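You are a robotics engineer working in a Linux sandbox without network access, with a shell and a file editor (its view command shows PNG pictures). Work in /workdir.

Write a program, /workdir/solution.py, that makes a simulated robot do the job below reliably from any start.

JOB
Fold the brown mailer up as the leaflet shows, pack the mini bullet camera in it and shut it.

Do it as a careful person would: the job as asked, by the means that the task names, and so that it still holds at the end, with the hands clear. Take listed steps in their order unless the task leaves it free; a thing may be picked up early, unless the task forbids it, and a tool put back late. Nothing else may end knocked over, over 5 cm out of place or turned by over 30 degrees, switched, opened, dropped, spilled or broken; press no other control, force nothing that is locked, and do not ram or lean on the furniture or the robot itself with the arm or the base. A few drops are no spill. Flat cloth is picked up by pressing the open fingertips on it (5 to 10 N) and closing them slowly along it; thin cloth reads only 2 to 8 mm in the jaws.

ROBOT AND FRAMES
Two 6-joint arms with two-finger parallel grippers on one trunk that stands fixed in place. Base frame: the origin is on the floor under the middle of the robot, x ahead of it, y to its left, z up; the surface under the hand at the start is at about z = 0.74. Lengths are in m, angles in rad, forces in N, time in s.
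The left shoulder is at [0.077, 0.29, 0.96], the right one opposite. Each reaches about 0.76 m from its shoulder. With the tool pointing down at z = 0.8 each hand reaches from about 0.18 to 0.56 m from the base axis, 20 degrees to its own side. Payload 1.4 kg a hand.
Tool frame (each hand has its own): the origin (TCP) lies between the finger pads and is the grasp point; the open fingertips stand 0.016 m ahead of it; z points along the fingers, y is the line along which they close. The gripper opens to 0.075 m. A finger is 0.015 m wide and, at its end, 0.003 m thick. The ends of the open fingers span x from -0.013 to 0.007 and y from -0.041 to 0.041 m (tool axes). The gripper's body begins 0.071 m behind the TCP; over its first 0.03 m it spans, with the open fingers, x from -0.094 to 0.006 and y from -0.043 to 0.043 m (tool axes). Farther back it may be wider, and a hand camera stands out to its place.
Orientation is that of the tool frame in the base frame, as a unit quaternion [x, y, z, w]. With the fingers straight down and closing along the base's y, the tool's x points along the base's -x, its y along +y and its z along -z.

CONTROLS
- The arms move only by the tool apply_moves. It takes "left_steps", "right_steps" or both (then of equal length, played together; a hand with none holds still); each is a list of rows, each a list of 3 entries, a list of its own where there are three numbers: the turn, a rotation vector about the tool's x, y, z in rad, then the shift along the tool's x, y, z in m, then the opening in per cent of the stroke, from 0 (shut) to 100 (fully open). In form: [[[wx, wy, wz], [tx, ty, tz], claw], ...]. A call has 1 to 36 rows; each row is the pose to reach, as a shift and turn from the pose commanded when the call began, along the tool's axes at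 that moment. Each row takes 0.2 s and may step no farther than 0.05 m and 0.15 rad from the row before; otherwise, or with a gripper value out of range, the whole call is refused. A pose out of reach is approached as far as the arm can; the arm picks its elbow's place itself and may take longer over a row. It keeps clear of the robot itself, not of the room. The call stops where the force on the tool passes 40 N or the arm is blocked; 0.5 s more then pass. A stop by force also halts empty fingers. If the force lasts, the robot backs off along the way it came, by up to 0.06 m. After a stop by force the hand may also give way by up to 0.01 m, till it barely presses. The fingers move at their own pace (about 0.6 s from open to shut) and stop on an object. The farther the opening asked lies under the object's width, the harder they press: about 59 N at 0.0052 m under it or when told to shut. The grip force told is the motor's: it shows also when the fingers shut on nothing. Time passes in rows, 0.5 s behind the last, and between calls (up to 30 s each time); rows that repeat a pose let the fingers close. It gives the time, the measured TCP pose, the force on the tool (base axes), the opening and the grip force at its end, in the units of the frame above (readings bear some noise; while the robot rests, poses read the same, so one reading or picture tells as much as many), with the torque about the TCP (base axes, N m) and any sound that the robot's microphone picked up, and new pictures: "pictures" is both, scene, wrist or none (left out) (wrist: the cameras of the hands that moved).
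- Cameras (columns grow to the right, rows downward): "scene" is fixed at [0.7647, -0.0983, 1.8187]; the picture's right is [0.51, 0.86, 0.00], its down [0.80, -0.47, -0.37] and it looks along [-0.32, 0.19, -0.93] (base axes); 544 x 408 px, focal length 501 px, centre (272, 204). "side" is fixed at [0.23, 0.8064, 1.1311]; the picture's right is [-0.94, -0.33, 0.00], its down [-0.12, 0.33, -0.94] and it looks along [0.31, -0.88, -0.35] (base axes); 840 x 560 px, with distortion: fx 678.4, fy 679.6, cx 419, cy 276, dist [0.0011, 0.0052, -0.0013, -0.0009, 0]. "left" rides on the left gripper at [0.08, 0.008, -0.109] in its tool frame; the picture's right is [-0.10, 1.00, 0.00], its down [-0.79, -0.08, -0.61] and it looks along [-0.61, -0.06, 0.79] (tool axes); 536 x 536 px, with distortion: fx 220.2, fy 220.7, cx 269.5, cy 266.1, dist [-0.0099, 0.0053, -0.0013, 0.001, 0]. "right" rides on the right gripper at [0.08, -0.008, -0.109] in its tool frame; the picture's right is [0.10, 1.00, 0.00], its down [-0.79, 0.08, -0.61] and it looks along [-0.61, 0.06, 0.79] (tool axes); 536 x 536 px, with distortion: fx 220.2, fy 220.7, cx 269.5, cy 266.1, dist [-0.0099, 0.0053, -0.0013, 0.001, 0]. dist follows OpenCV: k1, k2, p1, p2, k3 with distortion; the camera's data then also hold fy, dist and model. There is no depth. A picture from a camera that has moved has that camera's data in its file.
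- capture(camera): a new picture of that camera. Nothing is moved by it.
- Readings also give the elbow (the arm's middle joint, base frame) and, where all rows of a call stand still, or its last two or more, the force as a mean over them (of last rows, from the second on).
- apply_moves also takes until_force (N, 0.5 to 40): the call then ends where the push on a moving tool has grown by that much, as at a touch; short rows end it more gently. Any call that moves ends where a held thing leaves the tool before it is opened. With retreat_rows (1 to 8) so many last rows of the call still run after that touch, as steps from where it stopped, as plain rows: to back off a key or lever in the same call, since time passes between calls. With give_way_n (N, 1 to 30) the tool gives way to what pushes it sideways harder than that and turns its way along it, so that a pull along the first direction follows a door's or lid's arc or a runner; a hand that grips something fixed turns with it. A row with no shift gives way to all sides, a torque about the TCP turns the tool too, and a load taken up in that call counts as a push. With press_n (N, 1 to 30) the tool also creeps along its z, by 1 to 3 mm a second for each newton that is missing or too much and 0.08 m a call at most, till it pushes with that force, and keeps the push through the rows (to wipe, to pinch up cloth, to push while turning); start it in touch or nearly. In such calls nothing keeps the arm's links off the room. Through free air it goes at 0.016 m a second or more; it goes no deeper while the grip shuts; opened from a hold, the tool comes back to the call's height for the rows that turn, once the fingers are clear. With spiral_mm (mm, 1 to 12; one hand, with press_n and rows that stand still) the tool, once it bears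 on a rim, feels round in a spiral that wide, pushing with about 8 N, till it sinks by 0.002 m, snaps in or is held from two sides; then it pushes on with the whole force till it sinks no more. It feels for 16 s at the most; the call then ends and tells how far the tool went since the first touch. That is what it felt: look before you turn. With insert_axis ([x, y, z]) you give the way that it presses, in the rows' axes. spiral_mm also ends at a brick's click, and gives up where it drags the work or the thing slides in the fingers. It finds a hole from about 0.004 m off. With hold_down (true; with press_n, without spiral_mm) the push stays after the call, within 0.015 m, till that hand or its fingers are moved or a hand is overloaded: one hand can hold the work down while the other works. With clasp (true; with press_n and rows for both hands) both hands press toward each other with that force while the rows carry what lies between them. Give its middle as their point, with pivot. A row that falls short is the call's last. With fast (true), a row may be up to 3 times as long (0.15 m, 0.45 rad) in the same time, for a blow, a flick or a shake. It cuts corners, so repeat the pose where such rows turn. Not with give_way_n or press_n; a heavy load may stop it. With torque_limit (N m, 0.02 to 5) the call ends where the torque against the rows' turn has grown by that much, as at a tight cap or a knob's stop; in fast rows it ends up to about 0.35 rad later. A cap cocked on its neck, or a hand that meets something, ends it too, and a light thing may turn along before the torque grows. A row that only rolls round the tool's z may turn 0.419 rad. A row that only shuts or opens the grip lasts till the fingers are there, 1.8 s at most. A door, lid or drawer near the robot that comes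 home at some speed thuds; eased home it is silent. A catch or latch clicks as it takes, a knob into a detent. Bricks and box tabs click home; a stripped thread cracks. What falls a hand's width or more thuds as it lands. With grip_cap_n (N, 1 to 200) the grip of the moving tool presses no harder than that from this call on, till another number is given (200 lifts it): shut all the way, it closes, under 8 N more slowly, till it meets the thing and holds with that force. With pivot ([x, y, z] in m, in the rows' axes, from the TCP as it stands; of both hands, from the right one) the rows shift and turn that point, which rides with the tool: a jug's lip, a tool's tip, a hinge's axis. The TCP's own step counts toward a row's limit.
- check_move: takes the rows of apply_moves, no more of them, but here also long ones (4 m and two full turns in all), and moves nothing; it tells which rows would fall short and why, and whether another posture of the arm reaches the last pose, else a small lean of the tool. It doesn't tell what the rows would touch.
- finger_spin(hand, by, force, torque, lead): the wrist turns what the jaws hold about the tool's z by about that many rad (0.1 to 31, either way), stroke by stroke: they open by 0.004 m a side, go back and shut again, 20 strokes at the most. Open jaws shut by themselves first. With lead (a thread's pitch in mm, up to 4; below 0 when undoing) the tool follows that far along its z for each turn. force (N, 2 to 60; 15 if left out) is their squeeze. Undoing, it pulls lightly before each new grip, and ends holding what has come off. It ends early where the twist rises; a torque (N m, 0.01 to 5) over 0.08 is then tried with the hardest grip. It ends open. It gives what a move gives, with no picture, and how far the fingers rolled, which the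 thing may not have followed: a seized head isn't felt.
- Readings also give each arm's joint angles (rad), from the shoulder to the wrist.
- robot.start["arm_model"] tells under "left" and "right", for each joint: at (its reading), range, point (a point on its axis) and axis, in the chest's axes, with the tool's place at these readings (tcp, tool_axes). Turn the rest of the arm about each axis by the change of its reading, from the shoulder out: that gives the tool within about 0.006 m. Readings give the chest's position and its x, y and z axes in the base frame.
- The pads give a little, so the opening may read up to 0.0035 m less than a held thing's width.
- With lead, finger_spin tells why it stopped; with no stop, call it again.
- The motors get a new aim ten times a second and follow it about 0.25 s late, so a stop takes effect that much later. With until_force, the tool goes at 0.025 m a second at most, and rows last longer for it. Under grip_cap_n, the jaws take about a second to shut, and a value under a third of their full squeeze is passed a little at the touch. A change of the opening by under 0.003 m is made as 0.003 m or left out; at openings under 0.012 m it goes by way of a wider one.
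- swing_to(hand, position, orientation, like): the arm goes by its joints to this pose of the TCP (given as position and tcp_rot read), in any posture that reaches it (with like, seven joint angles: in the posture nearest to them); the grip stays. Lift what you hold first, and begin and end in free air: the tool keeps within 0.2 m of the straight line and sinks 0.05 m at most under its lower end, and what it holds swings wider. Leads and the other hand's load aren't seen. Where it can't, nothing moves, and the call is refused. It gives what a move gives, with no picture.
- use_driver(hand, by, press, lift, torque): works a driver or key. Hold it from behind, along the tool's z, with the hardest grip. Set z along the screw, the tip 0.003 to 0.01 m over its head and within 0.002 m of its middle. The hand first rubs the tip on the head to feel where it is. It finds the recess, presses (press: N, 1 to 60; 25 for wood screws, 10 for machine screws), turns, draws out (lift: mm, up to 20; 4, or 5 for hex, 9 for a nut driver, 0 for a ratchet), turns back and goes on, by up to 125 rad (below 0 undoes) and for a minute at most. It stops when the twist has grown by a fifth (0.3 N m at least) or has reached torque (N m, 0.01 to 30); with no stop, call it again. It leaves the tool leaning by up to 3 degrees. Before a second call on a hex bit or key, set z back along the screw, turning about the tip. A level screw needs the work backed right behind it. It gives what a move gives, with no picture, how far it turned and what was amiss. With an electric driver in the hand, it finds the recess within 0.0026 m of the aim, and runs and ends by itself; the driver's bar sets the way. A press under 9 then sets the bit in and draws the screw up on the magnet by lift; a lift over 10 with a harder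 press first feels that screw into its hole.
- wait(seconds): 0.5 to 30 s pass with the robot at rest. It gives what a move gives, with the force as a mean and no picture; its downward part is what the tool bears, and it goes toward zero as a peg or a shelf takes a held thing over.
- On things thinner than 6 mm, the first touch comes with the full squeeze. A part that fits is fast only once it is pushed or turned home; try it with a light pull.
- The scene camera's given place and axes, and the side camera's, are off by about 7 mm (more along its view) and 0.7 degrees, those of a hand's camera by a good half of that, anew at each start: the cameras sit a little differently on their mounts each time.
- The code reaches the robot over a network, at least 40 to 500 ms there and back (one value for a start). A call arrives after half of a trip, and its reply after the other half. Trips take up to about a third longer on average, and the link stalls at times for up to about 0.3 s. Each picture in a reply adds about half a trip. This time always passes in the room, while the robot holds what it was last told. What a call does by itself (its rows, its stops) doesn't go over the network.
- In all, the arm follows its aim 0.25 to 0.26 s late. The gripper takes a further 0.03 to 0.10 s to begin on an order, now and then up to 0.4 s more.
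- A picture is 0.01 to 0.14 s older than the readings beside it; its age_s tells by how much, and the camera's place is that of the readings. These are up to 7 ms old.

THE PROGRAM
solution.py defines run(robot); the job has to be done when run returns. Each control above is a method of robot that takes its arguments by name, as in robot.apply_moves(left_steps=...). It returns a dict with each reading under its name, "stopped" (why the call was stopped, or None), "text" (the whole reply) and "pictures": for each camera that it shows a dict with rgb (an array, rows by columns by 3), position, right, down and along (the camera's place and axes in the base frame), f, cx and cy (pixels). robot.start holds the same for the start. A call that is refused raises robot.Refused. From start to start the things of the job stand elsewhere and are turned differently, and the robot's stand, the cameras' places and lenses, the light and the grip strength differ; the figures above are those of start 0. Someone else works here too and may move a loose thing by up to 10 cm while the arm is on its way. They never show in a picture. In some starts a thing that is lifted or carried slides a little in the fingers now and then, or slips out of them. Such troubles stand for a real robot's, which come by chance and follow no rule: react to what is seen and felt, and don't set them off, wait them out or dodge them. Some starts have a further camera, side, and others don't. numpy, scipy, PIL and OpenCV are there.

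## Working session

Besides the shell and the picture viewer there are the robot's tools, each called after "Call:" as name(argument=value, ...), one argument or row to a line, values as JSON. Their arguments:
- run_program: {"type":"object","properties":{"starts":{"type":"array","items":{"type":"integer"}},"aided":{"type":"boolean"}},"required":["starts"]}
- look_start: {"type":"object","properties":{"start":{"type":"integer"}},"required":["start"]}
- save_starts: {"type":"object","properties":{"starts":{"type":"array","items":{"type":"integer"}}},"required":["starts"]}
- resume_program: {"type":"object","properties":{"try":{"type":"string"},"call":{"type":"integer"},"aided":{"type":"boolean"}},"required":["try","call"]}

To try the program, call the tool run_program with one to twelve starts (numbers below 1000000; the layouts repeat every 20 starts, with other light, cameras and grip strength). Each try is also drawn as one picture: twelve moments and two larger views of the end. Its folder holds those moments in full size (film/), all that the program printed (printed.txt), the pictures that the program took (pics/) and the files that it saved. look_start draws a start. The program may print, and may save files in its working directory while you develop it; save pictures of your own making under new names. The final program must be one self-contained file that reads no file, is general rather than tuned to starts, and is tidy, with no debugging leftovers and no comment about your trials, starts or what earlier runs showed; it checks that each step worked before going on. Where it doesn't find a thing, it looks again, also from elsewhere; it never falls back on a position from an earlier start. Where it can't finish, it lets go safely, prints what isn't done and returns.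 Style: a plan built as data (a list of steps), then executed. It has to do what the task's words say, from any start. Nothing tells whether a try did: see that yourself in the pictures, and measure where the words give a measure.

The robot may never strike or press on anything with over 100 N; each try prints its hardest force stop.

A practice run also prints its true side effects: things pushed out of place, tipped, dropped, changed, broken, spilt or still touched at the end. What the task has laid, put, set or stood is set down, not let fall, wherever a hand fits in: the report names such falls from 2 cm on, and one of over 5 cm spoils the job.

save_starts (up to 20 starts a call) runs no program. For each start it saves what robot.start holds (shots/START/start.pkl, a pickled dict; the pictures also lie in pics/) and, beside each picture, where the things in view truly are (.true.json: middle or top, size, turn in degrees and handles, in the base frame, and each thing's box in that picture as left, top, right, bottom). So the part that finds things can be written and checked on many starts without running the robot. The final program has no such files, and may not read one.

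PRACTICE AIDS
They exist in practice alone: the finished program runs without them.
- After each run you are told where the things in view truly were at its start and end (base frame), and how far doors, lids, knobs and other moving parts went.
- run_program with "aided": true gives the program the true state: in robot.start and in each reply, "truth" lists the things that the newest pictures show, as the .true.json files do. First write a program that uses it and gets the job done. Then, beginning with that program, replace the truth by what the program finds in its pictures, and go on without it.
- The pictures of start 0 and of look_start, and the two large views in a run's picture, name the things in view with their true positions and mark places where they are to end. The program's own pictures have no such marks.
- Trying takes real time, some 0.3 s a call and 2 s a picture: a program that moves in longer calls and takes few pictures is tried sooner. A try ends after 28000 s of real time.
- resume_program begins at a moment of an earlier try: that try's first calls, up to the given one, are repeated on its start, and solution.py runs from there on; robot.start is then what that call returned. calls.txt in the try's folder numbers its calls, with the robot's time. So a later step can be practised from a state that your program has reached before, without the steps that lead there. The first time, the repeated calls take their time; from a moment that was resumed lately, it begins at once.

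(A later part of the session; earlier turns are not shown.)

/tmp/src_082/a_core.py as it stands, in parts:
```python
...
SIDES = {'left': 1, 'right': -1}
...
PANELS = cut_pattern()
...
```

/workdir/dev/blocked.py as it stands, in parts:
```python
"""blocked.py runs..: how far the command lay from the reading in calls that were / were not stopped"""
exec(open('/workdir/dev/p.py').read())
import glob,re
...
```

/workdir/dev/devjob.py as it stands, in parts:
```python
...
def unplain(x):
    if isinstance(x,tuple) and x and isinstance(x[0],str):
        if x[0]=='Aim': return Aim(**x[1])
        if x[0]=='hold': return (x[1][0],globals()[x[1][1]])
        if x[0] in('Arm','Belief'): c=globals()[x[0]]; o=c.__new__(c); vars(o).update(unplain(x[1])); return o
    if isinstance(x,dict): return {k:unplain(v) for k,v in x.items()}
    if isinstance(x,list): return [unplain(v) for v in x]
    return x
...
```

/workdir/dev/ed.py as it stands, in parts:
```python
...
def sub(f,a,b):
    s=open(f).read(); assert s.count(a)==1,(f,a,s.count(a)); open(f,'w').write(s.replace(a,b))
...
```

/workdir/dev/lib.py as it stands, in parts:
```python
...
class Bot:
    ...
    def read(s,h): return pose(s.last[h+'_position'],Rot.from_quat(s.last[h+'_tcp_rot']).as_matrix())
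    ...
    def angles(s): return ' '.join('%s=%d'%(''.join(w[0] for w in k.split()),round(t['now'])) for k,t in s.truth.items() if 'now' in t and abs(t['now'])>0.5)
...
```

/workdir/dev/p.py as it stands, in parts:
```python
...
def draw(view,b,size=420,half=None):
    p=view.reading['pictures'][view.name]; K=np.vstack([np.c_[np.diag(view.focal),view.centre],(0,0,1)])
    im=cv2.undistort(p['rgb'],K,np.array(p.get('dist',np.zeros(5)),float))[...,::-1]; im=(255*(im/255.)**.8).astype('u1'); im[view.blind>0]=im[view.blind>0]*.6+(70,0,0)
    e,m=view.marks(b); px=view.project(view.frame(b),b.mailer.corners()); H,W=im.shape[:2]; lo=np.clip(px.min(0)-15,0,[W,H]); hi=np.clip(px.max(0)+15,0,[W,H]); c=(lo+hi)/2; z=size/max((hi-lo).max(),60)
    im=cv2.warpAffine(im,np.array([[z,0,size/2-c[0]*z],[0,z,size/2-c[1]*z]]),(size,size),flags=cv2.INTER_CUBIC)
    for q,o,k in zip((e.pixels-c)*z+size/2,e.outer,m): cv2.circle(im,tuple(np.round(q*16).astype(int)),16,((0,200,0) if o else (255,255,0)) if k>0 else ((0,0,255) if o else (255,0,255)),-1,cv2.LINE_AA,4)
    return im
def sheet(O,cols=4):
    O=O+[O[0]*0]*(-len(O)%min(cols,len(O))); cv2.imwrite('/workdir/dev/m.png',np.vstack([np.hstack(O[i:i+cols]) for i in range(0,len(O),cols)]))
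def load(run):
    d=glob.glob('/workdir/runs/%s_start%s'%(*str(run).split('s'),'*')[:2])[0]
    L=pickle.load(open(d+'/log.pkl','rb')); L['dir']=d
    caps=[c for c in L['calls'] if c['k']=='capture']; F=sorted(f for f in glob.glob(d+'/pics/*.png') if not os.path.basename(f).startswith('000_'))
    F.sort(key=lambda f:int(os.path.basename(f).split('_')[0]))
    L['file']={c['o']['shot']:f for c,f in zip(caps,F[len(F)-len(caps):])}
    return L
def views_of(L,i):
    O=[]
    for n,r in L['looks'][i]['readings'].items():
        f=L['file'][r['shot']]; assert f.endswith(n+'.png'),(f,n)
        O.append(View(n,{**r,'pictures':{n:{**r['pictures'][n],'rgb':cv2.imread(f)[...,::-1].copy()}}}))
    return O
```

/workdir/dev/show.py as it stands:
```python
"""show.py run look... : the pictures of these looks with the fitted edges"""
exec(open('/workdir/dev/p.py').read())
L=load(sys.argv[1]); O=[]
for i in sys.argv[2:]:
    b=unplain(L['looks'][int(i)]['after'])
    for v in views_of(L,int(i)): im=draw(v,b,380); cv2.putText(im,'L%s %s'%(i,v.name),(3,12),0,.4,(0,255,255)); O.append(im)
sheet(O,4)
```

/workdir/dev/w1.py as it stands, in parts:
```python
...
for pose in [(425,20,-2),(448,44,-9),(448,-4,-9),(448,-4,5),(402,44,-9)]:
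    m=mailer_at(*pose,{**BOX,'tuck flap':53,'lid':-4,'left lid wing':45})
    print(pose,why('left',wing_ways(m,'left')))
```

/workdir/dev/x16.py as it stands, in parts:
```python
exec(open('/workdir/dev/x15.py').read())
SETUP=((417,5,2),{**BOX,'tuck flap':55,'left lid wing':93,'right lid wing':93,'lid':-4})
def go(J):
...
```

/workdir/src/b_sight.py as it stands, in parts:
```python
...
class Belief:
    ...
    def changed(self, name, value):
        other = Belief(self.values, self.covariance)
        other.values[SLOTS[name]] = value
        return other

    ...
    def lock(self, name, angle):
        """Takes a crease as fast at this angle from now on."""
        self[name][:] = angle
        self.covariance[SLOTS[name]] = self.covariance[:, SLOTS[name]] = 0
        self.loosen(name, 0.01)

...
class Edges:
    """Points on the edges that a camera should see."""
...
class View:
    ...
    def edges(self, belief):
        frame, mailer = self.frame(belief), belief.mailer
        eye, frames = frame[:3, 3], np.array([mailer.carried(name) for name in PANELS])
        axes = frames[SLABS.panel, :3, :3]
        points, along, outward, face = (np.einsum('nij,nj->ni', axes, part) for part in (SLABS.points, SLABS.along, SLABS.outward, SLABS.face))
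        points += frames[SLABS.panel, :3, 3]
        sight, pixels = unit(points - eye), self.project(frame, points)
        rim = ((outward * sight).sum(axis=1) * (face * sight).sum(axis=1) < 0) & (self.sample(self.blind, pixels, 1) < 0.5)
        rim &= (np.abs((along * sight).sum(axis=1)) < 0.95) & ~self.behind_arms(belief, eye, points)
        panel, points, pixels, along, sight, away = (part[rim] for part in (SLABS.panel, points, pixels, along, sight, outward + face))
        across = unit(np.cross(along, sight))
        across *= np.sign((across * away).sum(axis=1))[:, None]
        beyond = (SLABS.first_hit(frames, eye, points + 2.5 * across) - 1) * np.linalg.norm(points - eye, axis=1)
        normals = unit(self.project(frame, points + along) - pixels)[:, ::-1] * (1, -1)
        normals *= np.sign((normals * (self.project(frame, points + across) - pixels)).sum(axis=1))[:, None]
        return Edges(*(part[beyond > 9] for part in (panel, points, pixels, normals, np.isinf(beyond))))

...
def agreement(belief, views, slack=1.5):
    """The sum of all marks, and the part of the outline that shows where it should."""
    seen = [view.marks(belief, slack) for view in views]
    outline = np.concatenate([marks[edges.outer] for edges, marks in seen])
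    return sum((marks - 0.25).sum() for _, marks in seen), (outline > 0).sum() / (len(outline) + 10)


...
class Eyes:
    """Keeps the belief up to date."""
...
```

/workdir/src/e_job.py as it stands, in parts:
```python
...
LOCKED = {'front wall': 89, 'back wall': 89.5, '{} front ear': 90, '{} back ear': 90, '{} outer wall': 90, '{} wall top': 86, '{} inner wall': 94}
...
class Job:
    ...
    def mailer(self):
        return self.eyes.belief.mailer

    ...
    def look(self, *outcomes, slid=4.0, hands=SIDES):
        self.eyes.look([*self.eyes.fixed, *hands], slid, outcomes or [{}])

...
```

```bash
cd /workdir && sed -n 1,140p src/a_core.py
```

```text
"""Fold a roll-end mailer from its flat blank, pack the bullet camera and shut the lid.

Lengths are in mm, forces in N and angles in degrees unless a name says otherwise; joint angles are in rad.
The mailer's frame lies under the middle of its floor: u toward the lid, v to the left, z up.
"""
import re
from contextlib import suppress
from dataclasses import dataclass, field, replace
from functools import partial
from itertools import product

import cv2
import numpy as np
from scipy.spatial.transform import Rotation

# ---------------------------------------------------------------- geometry

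TABLE_Z = 740.0
SIDES = {'left': 1, 'right': -1}
OTHER = {'left': 'right', 'right': 'left'}


class Trouble(Exception):
    """A step did not go as planned."""


def sin(degrees):
    return np.sin(np.radians(degrees))


def cos(degrees):
    return np.cos(np.radians(degrees))


def atan(y, x):
    return np.degrees(np.arctan2(y, x))


def rigid(position=(0, 0, 0), axes=np.eye(3)):
    frame = np.eye(4)
    frame[:3, :3], frame[:3, 3] = axes, position
    return frame


def shift(x=0.0, y=0.0, z=0.0):
    return rigid((x, y, z))


def turn(x=0.0, y=0.0, z=0.0):
    """The frame turned by this rotation vector."""
    return rigid(axes=cv2.Rodrigues(np.radians([x, y, z], dtype=float))[0])


def inverse(frame):
    return rigid(-frame[:3, :3].T @ frame[:3, 3], frame[:3, :3].T)


def place(frame, points):
    return np.asarray(points, float) @ frame[:3, :3].T + frame[:3, 3]


def rotvec(frame):
    return Rotation.from_matrix(frame[:3, :3]).as_rotvec(degrees=True)


def heading(frame):
    return atan(frame[1, 0], frame[0, 0])


def gap(a, b):
    """Distance and angle between two frames."""
    step = inverse(a) @ b
    return np.linalg.norm(step[:3, 3]), np.linalg.norm(rotvec(step))


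def between(a, b, part):
    step = inverse(a) @ b
    return a @ shift(*part * step[:3, 3]) @ turn(*part * rotvec(step))


# ---------------------------------------------------------------- the mailer

CARD = 2.8
CREASE_STRENGTH = 0.9       # the moment that folds a crease, in N mm for each mm of its length
ELASTIC = 17.0              # a crease bent no farther than this springs back fully
KEPT = 0.63                 # the part of any further bend that stays


def set_by(angle):
    """The angle that a crease springs back to from this one."""
    return KEPT * (angle - ELASTIC)


@dataclass
class Panel:
    parent: str
    crease: np.ndarray      # on the flat blank: x toward the panel, y along the crease, z out of the inner face
    outline: np.ndarray     # (u, v) on the flat blank

    def __post_init__(self):
        own = place(inverse(self.crease), np.c_[self.outline, np.zeros(len(self.outline))])
        self.length = own[:, 0].max()
        self.bounds = own[:, :2].min(axis=0), own[:, :2].max(axis=0)
        self.strength = CREASE_STRENGTH * np.ptp(own[own[:, 0] < 1, 1])


def cut_pattern():
    def panel(parent, u, v, direction, outline):
        return Panel(parent, shift(u, v, CARD / 2) @ turn(z=direction), np.array(outline, float))

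    def mirrored(half):
        return half + [(u, -v) for u, v in half[::-1]]

    panels = {
        'floor': panel(None, 0, 0, 0, mirrored([(-54, 93.3), (54, 93.3)])),
        'front wall': panel('floor', -54, 0, 180, mirrored([(-112, 90), (-54, 90)])),
        'back wall': panel('floor', 54, 0, 0, mirrored([(54, 90), (112, 90)])),
        'lid': panel('back wall', 112, 0, 0, mirrored([(112, 82), (216.6, 82)])),
        'tuck flap': panel('lid', 216.6, 0, 0, mirrored([(216.6, 77.8), (249, 77.5), (261, 72.5), (267.7, 59)])),
    }
    ear = [(57, 90), (110, 90), (108.5, 114), (95, 138.4), (61, 138.4), (57, 135)]
    for side, s in SIDES.items():
        for name, parent, u, v, outline in [
            ('front ear', 'front wall', -83.5, 90, [(-u, v) for u, v in ear]),
            ('back ear', 'back wall', 83.5, 90, ear),
            ('outer wall', 'floor', 0, 93.3, [(-55, 93.3), (55, 93.3), (55, 151.3), (-55, 151.3)]),
            ('wall top', f'{side} outer wall', 0, 151.3, [(-51, 151.3), (51, 151.3), (51, 158), (-51, 158)]),
            ('inner wall', f'{side} wall top', 0, 158, [(-51, 158), (51, 158), (48.5, 213), (-48.5, 213)]),
            ('lid wing', 'lid', 162, 82, [(114.5, 82), (118, 95), (125.5, 105.5), (139, 118), (159, 130.6), (193, 130.6), (210, 82)]),
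        ]:
            panels[f'{side} {name}'] = panel(parent, u, s * v, s * 90, [(a, s * b) for a, b in outline])
    return panels


PANELS = cut_pattern()


@dataclass
class Mailer:
    frame: np.ndarray
```

```bash
cd /workdir && python3 dev/show.py 092s87 88 90 92
```

```text
(no output)
```

View /workdir/dev/m.png

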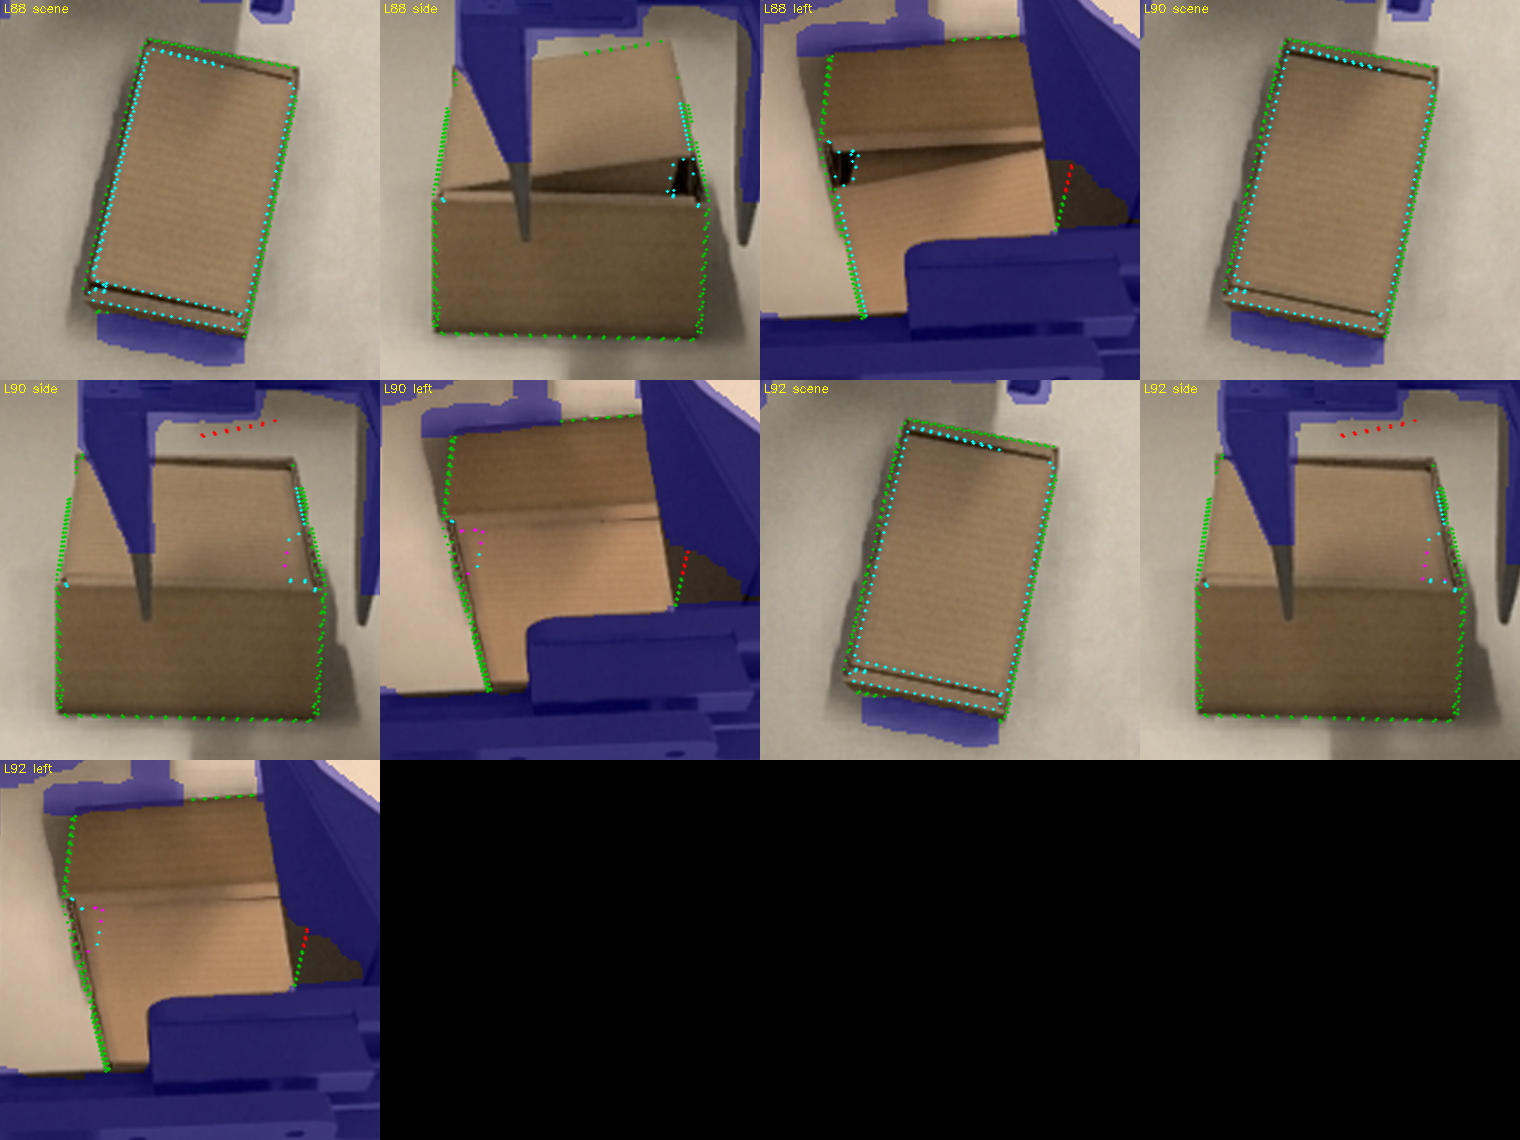

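```bash
cd /workdir && cat > dev/t1.py <<'E'
exec(open('/workdir/dev/p.py').read())
O=[]
for run,i in (('092s95',72),('091s73',80),('091s71',82)):
    L=load(run); l=L['looks'][i]; b=unplain(l['after'])
    print(run,{k:(round(b[k][0]),round(l['truth'][k][0])) for k in ('lid','tuck flap','left lid wing','right lid wing','back wall')}, b['mailer'].round(1), np.round(l['truth']['mailer'],1), unplain(l['before'])['mailer'].round(1))
    for v in views_of(L,i): im=draw(v,b,380); cv2.putText(im,'%s L%s %s'%(run,i,v.name),(3,12),0,.4,(0,255,255)); O.append(im)
sheet(O,4)
E
python3 dev/t1.py; grep -n "def close_ways" -B12 -A45 src/d_steps.py
```

```text
092s95 {'lid': (49, 90), 'tuck flap': (68, 89), 'left lid wing': (85, 89), 'right lid wing': (85, 88), 'back wall': (89, 91)} [427.7   5.8   5.7] [435.   3.   5.] [428.7   5.5   5.6]
091s73 {'lid': (40, 79), 'tuck flap': (50, 98), 'left lid wing': (89, 89), 'right lid wing': (81, 88), 'back wall': (90, 91)} [ 4.178e+02  2.270e+01 -1.000e-01] [424.  35.   2.] [ 4.173e+02  2.210e+01 -1.000e-01]
091s71 {'lid': (46, 76), 'tuck flap': (83, 87), 'left lid wing': (87, 88), 'right lid wing': (85, 88), 'back wall': (90, 91)} [429.    8.7  -0. ] [441.   3.  -1.] [4.279e+02 9.100e+00 3.000e-01]
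286-    'lower': [(30, 136, 37, 37), (38, 135, 36, 36), (47, 134, 35, 36), (55, 133, 34, 38), (63, 130, 32, 41), (71, 122, 29, 43)]}
287-
288-
289-def lid_at(mailer, angle, tuck):
290-    return mailer.folded({'lid': angle + 90 - mailer.angles['back wall'], 'tuck flap': tuck})
291-
292-
293-def outside_of(mailer, name, out, along):
294-    """A point on a panel's outer face, in the mailer's frame."""
295-    return place(inverse(mailer.frame) @ mailer.face(name), (out, along, -CARD / 2))
296-
297-
298:def close_ways(mailer, along, tilt):
299-    """The jaws pinch the ridge between lid and tuck flap and take it down till the flap is inside; the far finger presses the lid home."""
300-    rest = mailer.angles['back wall'] + mailer.angles['lid'] - 90, mailer.angles['tuck flap']
301-
302-    def pinch(lid, tuck, near, far):
303-        lid, tuck = np.maximum((lid, tuck), rest)
304-        state, tilted = lid_at(mailer, lid, tuck), tilt * np.interp(lid + tuck, (70, 170), (1, 0))
305-        near, far = outside_of(state, 'tuck flap', near, along), outside_of(state, 'lid', PANELS['lid'].length - far, along)
306-        du, _, dz = far - near
307-        spare = np.interp(tuck, (90, 114), (8, 0))
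308-        push = np.interp(tuck - rest[1], (0, 50), (0, 2.5)) * np.array([sin(lid), 0, -cos(lid)])
309-        return aim(mailer.frame, near + (0, 0, 7 * sin(tilted)), stance(-max(atan(dz, du), 0), -tilted, -90), np.hypot(du, dz) + spare, -1, push)
310-
311-    def press(lid, lean, width, push=3.0):
312-        return aim(mailer.frame, outside_of(lid_at(mailer, lid, 90), 'lid', 64, along), stance(lean, 0, -90), width, 1, (0, 0, -push))
313-
314-    first = pinch(*rest, 42, 12).moved(*-6 * mailer.face('tuck flap')[:3, 2])
315-    return {'above': [first.moved(z=18)], 'reach': [first], **{part: [pinch(*key) for key in keys] for part, keys in CLOSE.items()},
316-            'press': [press(75, -12, 44), press(78, -3, 70), press(90, -3, 70), press(90, -3, 70, 15)],
317-            'leave': [press(90, -3, 70, 0), press(90, -3, 70).moved(z=50)]}
318-
319-
320-def lid_ways(mailer, press):
321-    """Presses a lid home whose flaps are inside."""
322-    goal = aim(mailer.frame, (-32, 10, 61), stance(-5, -10, -90), force=(0, 0, -press))
323-    return {'above': [goal.moved(z=55)], 'reach': [goal.moved(z=3), goal], 'leave': [goal.moved(), goal.moved(z=55)]}
324-
325-
326-def carry_states(mailer, station, limit=np.inf):
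327-    """The mailer on its way to another place, never farther out than `limit`."""
328-    distance, angle = gap(mailer.frame, mailer.toward(station, 1).frame)
329-    states = [mailer.toward(station, part) for part in steps_between(0, 1, 1 / max(distance / 30, angle / 8, 1))]
330-    return [Mailer(shift(x=min(0, limit - state.corners()[:, 0].max())) @ state.frame, state.angles) for state in states]
331-
332-
333-HANDLES = [Grip('left', name, 27, along, tilt, flip) for name, along, tilts, flip in [
334-    ('left outer wall', 18, (-43, -55), -1), ('front wall', 0, (10, -10, 25), 1), ('left back ear', 0, (42, 55, 65, 30), -1)] for tilt in tilts]
335-
336-
337-def handles(mailer):
338-    """The grips that the mailer can be slid by, the firmest first."""
339-    rolled, raised = mailer.angles['left outer wall'] > 80, mailer.angles['front wall'] > 50
340-    return [grip for grip in HANDLES if {'left outer wall': rolled, 'front wall': raised}.get(grip.panel, not rolled)]
341-
342-
343-def carry_ways(mailer, station, grip):
```

View /workdir/dev/m.png

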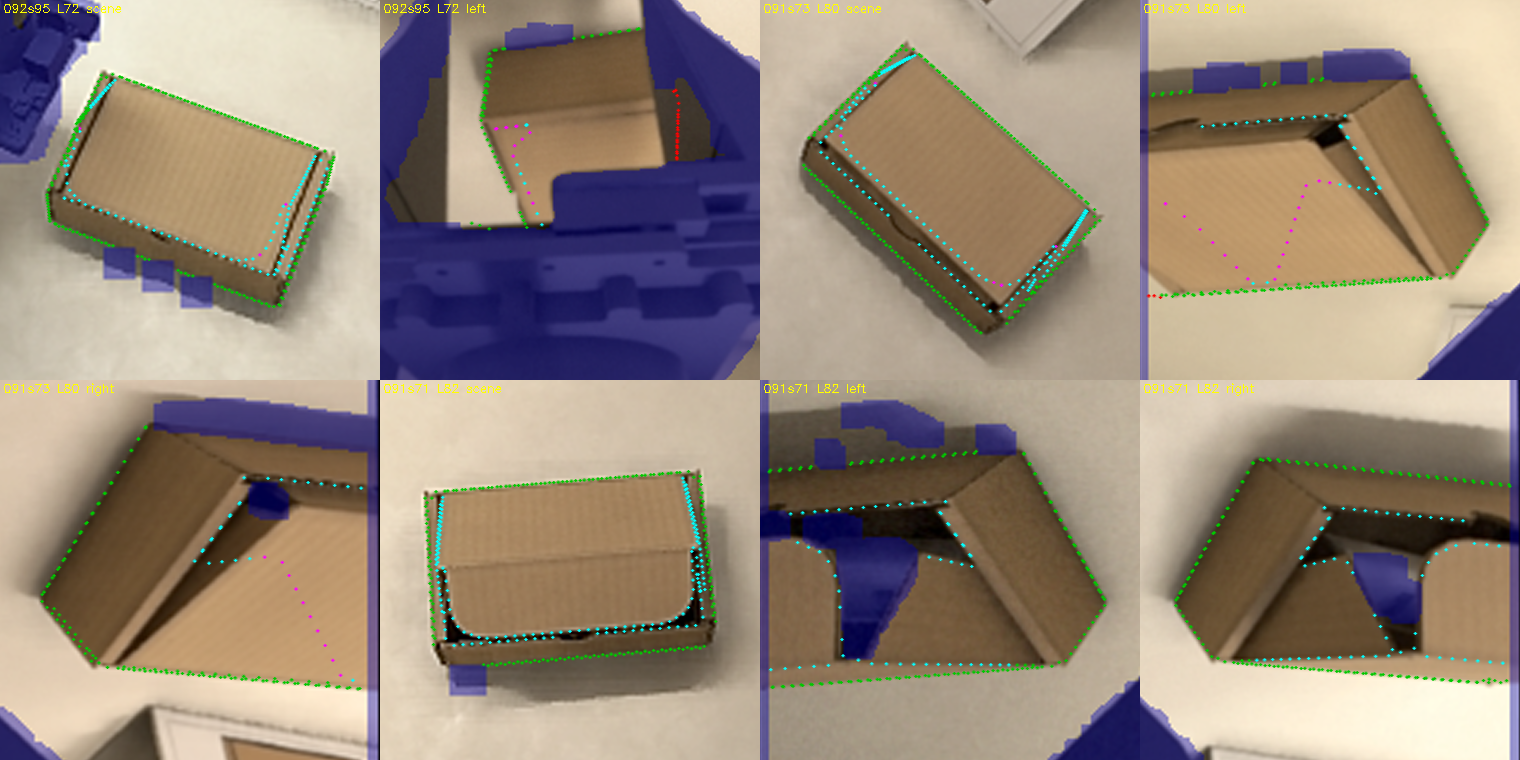

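```bash
cd /workdir && cat dev/h.py dev/ed.py | head -40; cat > dev/lid.py <<'E'
"""lid.py runs... : replays the looks at a lowered lid"""
exec(open('/workdir/dev/p.py').read())
from multiprocessing import Pool
def one(run):
    L=load(run); out=[]
    for i,l in enumerate(L['looks']):
        if 'before' not in l or not l['truth'] or not any(b.get('lid',0)>20 for b in l['bent']): continue
        V=views_of(L,i); b=unplain(l['before']); T=l['truth']
        if os.environ.get('NOSIDE'): V=[v for v in V if v.name!='side']
        for s in SIDES:
            for n,a in LOCKED.items(): b.lock(n.format(s),a)
        e=Eyes.__new__(Eyes); e.belief=b; e.take=lambda n:V
        try: e.look([],l['slid'],l['bent'])
        except Trouble: out.append('L%d unclear'%i); continue
        f=lambda n:'%.0f%s'%(T[n][0],'' if n in l['fresh'] else '?')
        out.append('L%d %s/%s:%.0f/%.0f'%(i,f('lid'),f('tuck flap'),e.belief['lid'][0],e.belief['tuck flap'][0]))
    return run,out
if __name__=='__main__':
    for r,o in Pool(2).map(one,sys.argv[1:],1): print(r,' | '.join(o))
E
R=$(ls -d runs/09[12]_start* | sed 's/runs\///; s/_start/s/'); echo $R; time python3 dev/lid.py $R
```

```text
"""Harness: loads src/*.py and the dev wrapper into one namespace."""
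import os; os.environ['OMP_NUM_THREADS']=os.environ['OPENBLAS_NUM_THREADS']='1'
import sys,copy,pickle,glob,time,json,numpy as np
for _f in sorted(glob.glob('/workdir/src/*.py'))+['/workdir/dev/devjob.py']: exec(compile(open(_f).read(),_f,'exec'),globals())
LAY=[(401,100,10),(338,140,-38),(272,145,-11),(380,175,27),(336,168,12),(297,50,-5),(384,150,22),(422,157,32),(282,57,-18),(405,43,27),(301,111,16),(365,201,10),(325,133,-12),(249,291,-17),(415,76,-34),(379,108,-35),(341,141,-12),(399,140,35),(321,131,30),(349,166,5)]
def mailer_at(x,y,yaw,ang={}): return Mailer(shift(x,y,TABLE_Z)@turn(z=yaw)).folded(ang)
def flat(w): return [g for v in w.values() for g in v]
def rank(side,make,around,n=3,**ch):
    R=[]
    for v in product(*ch.values()):
        p=flat(make(**dict(zip(ch,v)))); m,r=reach_margin(side,p),around.room(side,p); R.append((round(float(min(m/.15,r/15)),1),round(float(m),2),round(r),v))
    return sorted(R,key=lambda r:-r[0])[:n]
BOX={'front wall':88,'back wall':90,**{f'{h} {n}':90 for h in SIDES for n in('front ear','back ear','outer wall','wall top','inner wall')}}
def obst(m,other=None): return Obstacles(FURNITURE+m.blocks(),*([balls(*other,True)] if other else []))
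def nearest(side,path,m,other=None,skip=()):
    R=[]
    for i,g in enumerate(path):
        B=balls(side,g)
        for n,(F,lo,hi) in zip(['table','stand']+list(PANELS),FURNITURE+m.blocks()):
            if n in skip: continue
            p=place(inverse(F),B[:,:3]); d=np.linalg.norm(p-np.clip(p,lo,hi),axis=1)-B[:,3]; R.append((round(d.min()),i,int(d.argmin()),n))
        if other:
            C=balls(*other,True); d=np.linalg.norm(B[:,None,:3]-C[:,:3],axis=2)-B[:,3:]-C[:,3]-10; R.append((round(d.min()),i,tuple(map(int,np.unravel_index(d.argmin(),d.shape))),'arm'))
    return sorted(R,key=lambda r:r[0])[0]
A,B,D,E='src/a_core.py','src/b_sight.py','src/d_steps.py','src/e_job.py'
def sub(f,a,b):
    s=open(f).read(); assert s.count(a)==1,(f,a,s.count(a)); open(f,'w').write(s.replace(a,b))
def cut(f,a,z,b):
    s=open(f).read(); assert s.count(a)==1,(f,a,s.count(a)); i=s.index(a); j=s.index(z,i); open(f,'w').write(s[:i]+b+s[j:])
091s62 091s71 091s72 091s73 091s74 091s76 091s77 091s79 091s80 092s81 092s83 092s84 092s85 092s87 092s89 092s95 092s98
091s62 L70 13/142:16/141 | L73 76/126:77/128 | L74 90/126?:96/82 | L76 91/90?:93/84
091s71 L78 13/144:15/142 | L81 76/120:77/135 | L82 76?/87:46/82 | L84 58/115:59/113 | L87 68/126:69/125 | L88 68?/126?:97/82 | L90 90?/89?:98/80
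091s72 L66 14/143:17/141 | L69 78/121:80/126 | L70 90/121?:93/83 | L72 91/89?:93/83
091s73 L76 17/140:20/138 | L79 75/130:76/132 | L80 79/98:41/50 | L85 91/98?:102/107
091s74 L74 15/141:18/140 | L77 74/127:76/130 | L78 90/127?:101/76 | L80 91/90?:104/73
091s76 L68 14/142:17/141 | L71 77/124:79/126 | L72 77?/99:82/97 | L74 91/99?:79/99 | L76 91/89?:81/97 | L78 91/88?:78/98
091s77 L80 15/143:18/141 | L83 75/127:77/129 | L84 75?/102:72/104 | L86 91/102?:105/105
091s79 L76 10/143:13/142 | L79 74/127:76/128 | L80 91/127?:97/80 | L82 91/89?:97/80
091s80 L78 16/141:19/140 | L81 73/131:74/130 | L82 73?/102:74/91 | L84 91/102?:86/95 | L86 91/88?:86/95
092s81 L81 18/143:21/141 | L84 75/126:77/129 | L85 71/102:74/111 | L87 91/89:89/85
092s83 L72 12/140:16/139 | L75 75/129:75/111 | L76 90/89:84/88 | L78 91/88:85/88 | L80 91/88:85/88 | L82 91/88:85/88 | L84 91/88:86/86
092s84 L72 14/142:17/140 | L75 77/123:78/127 | L76 79/99:52/102 | L78 91/88:88/90
092s85 L72 16/143:19/141 | L75 76/125:78/128 | L76 91/89:91/77 | L78 91/88:89/79
092s87 L84 14/142:16/141 | L87 72/131:73/131 | L88 79/99:81/96 | L90 91/88:78/90 | L92 91/88:78/90 | L94 91/88:89/81 | L96 91/88:78/90
092s89 L90 14/142:18/140 | L93 75/128:75/132 | L94 79/99:82/90 | L96 91/89:81/89 | L98 91/88:82/89 | L100 91/88:75/91 | L102 91/88:82/89
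092s95 L68 17/141:20/139 | L71 75/129:76/131 | L72 90/89:49/68 | L75 90/90:95/82 | L78 91/88:88/91
092s98 L70 14/141:18/139 | L73 74/130:75/129 | L74 68/103:77/88 | L76 91/88:79/87 | L78 91/88:78/88 | L80 91/88:79/88 | L82 91/88:78/88
real	0m54.958s
user	1m45.561s
sys	0m0.498s
```

```bash
cd /workdir && cp -r src /tmp/src_bak && python3 - <<'E'
exec(open('dev/ed.py').read())
sub(B,"""        return Edges(*(part[beyond > 9] for part in (panel, points, pixels, normals, np.isinf(beyond))))""",
"""        seam = (panel == list(PANELS).index('lid')) & (mailer.angles['lid'] > 25)
        return Edges(*(part[beyond > np.where(seam, -8, 9)] for part in (panel, points, pixels, normals, np.isinf(beyond))))""")
E
R=$(ls -d runs/09[12]_start* | sed 's/runs\///; s/_start/s/'); python3 dev/lid.py $R
```

```text
091s62 L70 13/142:16/141 | L73 76/126:77/128 | L74 90/126?:96/83 | L76 91/90?:94/84
091s71 L78 13/144:15/142 | L81 76/120:77/135 | L82 76?/87:46/82 | L84 58/115:58/111 | L87 68/126:68/125 | L88 68?/126?:93/83 | L90 90?/89?:96/82
091s72 L66 14/143:17/141 | L69 78/121:80/123 | L70 90/121?:93/83 | L72 91/89?:93/83
091s73 L76 17/140:20/138 | L79 75/130:76/132 | L80 79/98:81/87 | L85 91/98?:94/107
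091s74 L74 15/141:18/140 | L77 74/127:76/130 | L78 90/127?:96/81 | L80 91/90?:99/78
091s76 L68 14/142:17/141 | L71 77/124:79/123 | L72 77?/99:80/97 | L74 91/99?:93/98 | L76 91/89?:92/98 | L78 91/88?:91/98
091s77 L80 15/143:18/141 | L83 75/127:77/129 | L84 75?/102:72/106 | L86 91/102?:93/105
091s79 L76 10/143:13/142 | L79 74/127:76/111 | L80 91/127?:94/82 | L82 91/89?:96/81
091s80 L78 16/141:19/140 | L81 73/131:73/130 | L82 73?/102:72/85 | L84 91/102?:94/95 | L86 91/88?:93/95
092s81 L81 18/143:21/141 | L84 75/126:77/129 | L85 71/102:73/106 | L87 91/89:93/83
092s83 L72 12/140:16/139 | L75 75/129:75/112 | L76 90/89:91/84 | L78 91/88:92/84 | L80 91/88:92/83 | L82 91/88:92/83 | L84 91/88:92/83
092s84 L72 14/142:17/140 | L75 77/123:78/133 | L76 79/99:81/102 | L78 91/88:90/90
092s85 L72 16/143:19/141 | L75 76/125:78/128 | L76 91/89:91/77 | L78 91/88:91/77
092s87 L84 14/142:16/141 | L87 72/131:73/113 | L88 79/99:80/87 | L90 91/88:90/78 | L92 91/88:90/78 | L94 91/88:89/78 | L96 91/88:89/78
092s89 L90 14/142:18/140 | L93 75/128:75/132 | L94 79/99:81/90 | L96 91/89:92/85 | L98 91/88:92/85 | L100 91/88:84/88 | L102 91/88:92/85
092s95 L68 17/141:20/139 | L71 75/129:76/131 | L72 90/89:86/86 | L75 90/90:90/137 | L78 91/88:92/84
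092s98 L70 14/141:18/139 | L73 74/130:75/129 | L74 68/103:69/99 | L76 91/88:86/87 | L78 91/88:90/86 | L80 91/88:83/87 | L82 91/88:91/85
```

```bash
cd /workdir && cat > dev/t1.py <<'E'
exec(open('/workdir/dev/p.py').read())
O=[]
for run,i in (('092s89',100),('092s95',72),('092s98',76),('092s98',80)):
    L=load(run); l=L['looks'][i]; b=unplain(l['before']); V=views_of(L,i)
    for s in SIDES:
        for n,a in LOCKED.items(): b.lock(n.format(s),a)
    e=Eyes.__new__(Eyes); e.belief=b; e.take=lambda n:V; e.look([],l['slid'],l['bent']); b=e.belief
    print(run,i,b['lid'],[[round(agreement(b.changed('lid',a).changed('tuck flap',89),[v])[0]) for a in (78,81,84,87,90,93)] for v in V])
    for v in V: im=draw(v,b,380); cv2.putText(im,'%s L%s %s'%(run,i,v.name),(3,12),0,.4,(0,255,255)); O.append(im)
sheet(O,4)
E
python3 dev/t1.py
```

```text
092s89 100 [83.97719178] [[56, 64, 70, 60, 67, 66], [-7, -6, -2, 3, 0, 0]]
092s95 72 [85.58160575] [[40, 51, 60, 63, 63, 62], [-9, -3, 0, 4, 3, 2]]
092s98 76 [85.54164031] [[52, 58, 65, 67, 63, 63], [11, 13, 15, 20, 17, 16]]
092s98 80 [83.14544991] [[51, 57, 64, 65, 61, 61], [13, 14, 18, 22, 18, 18]]
```

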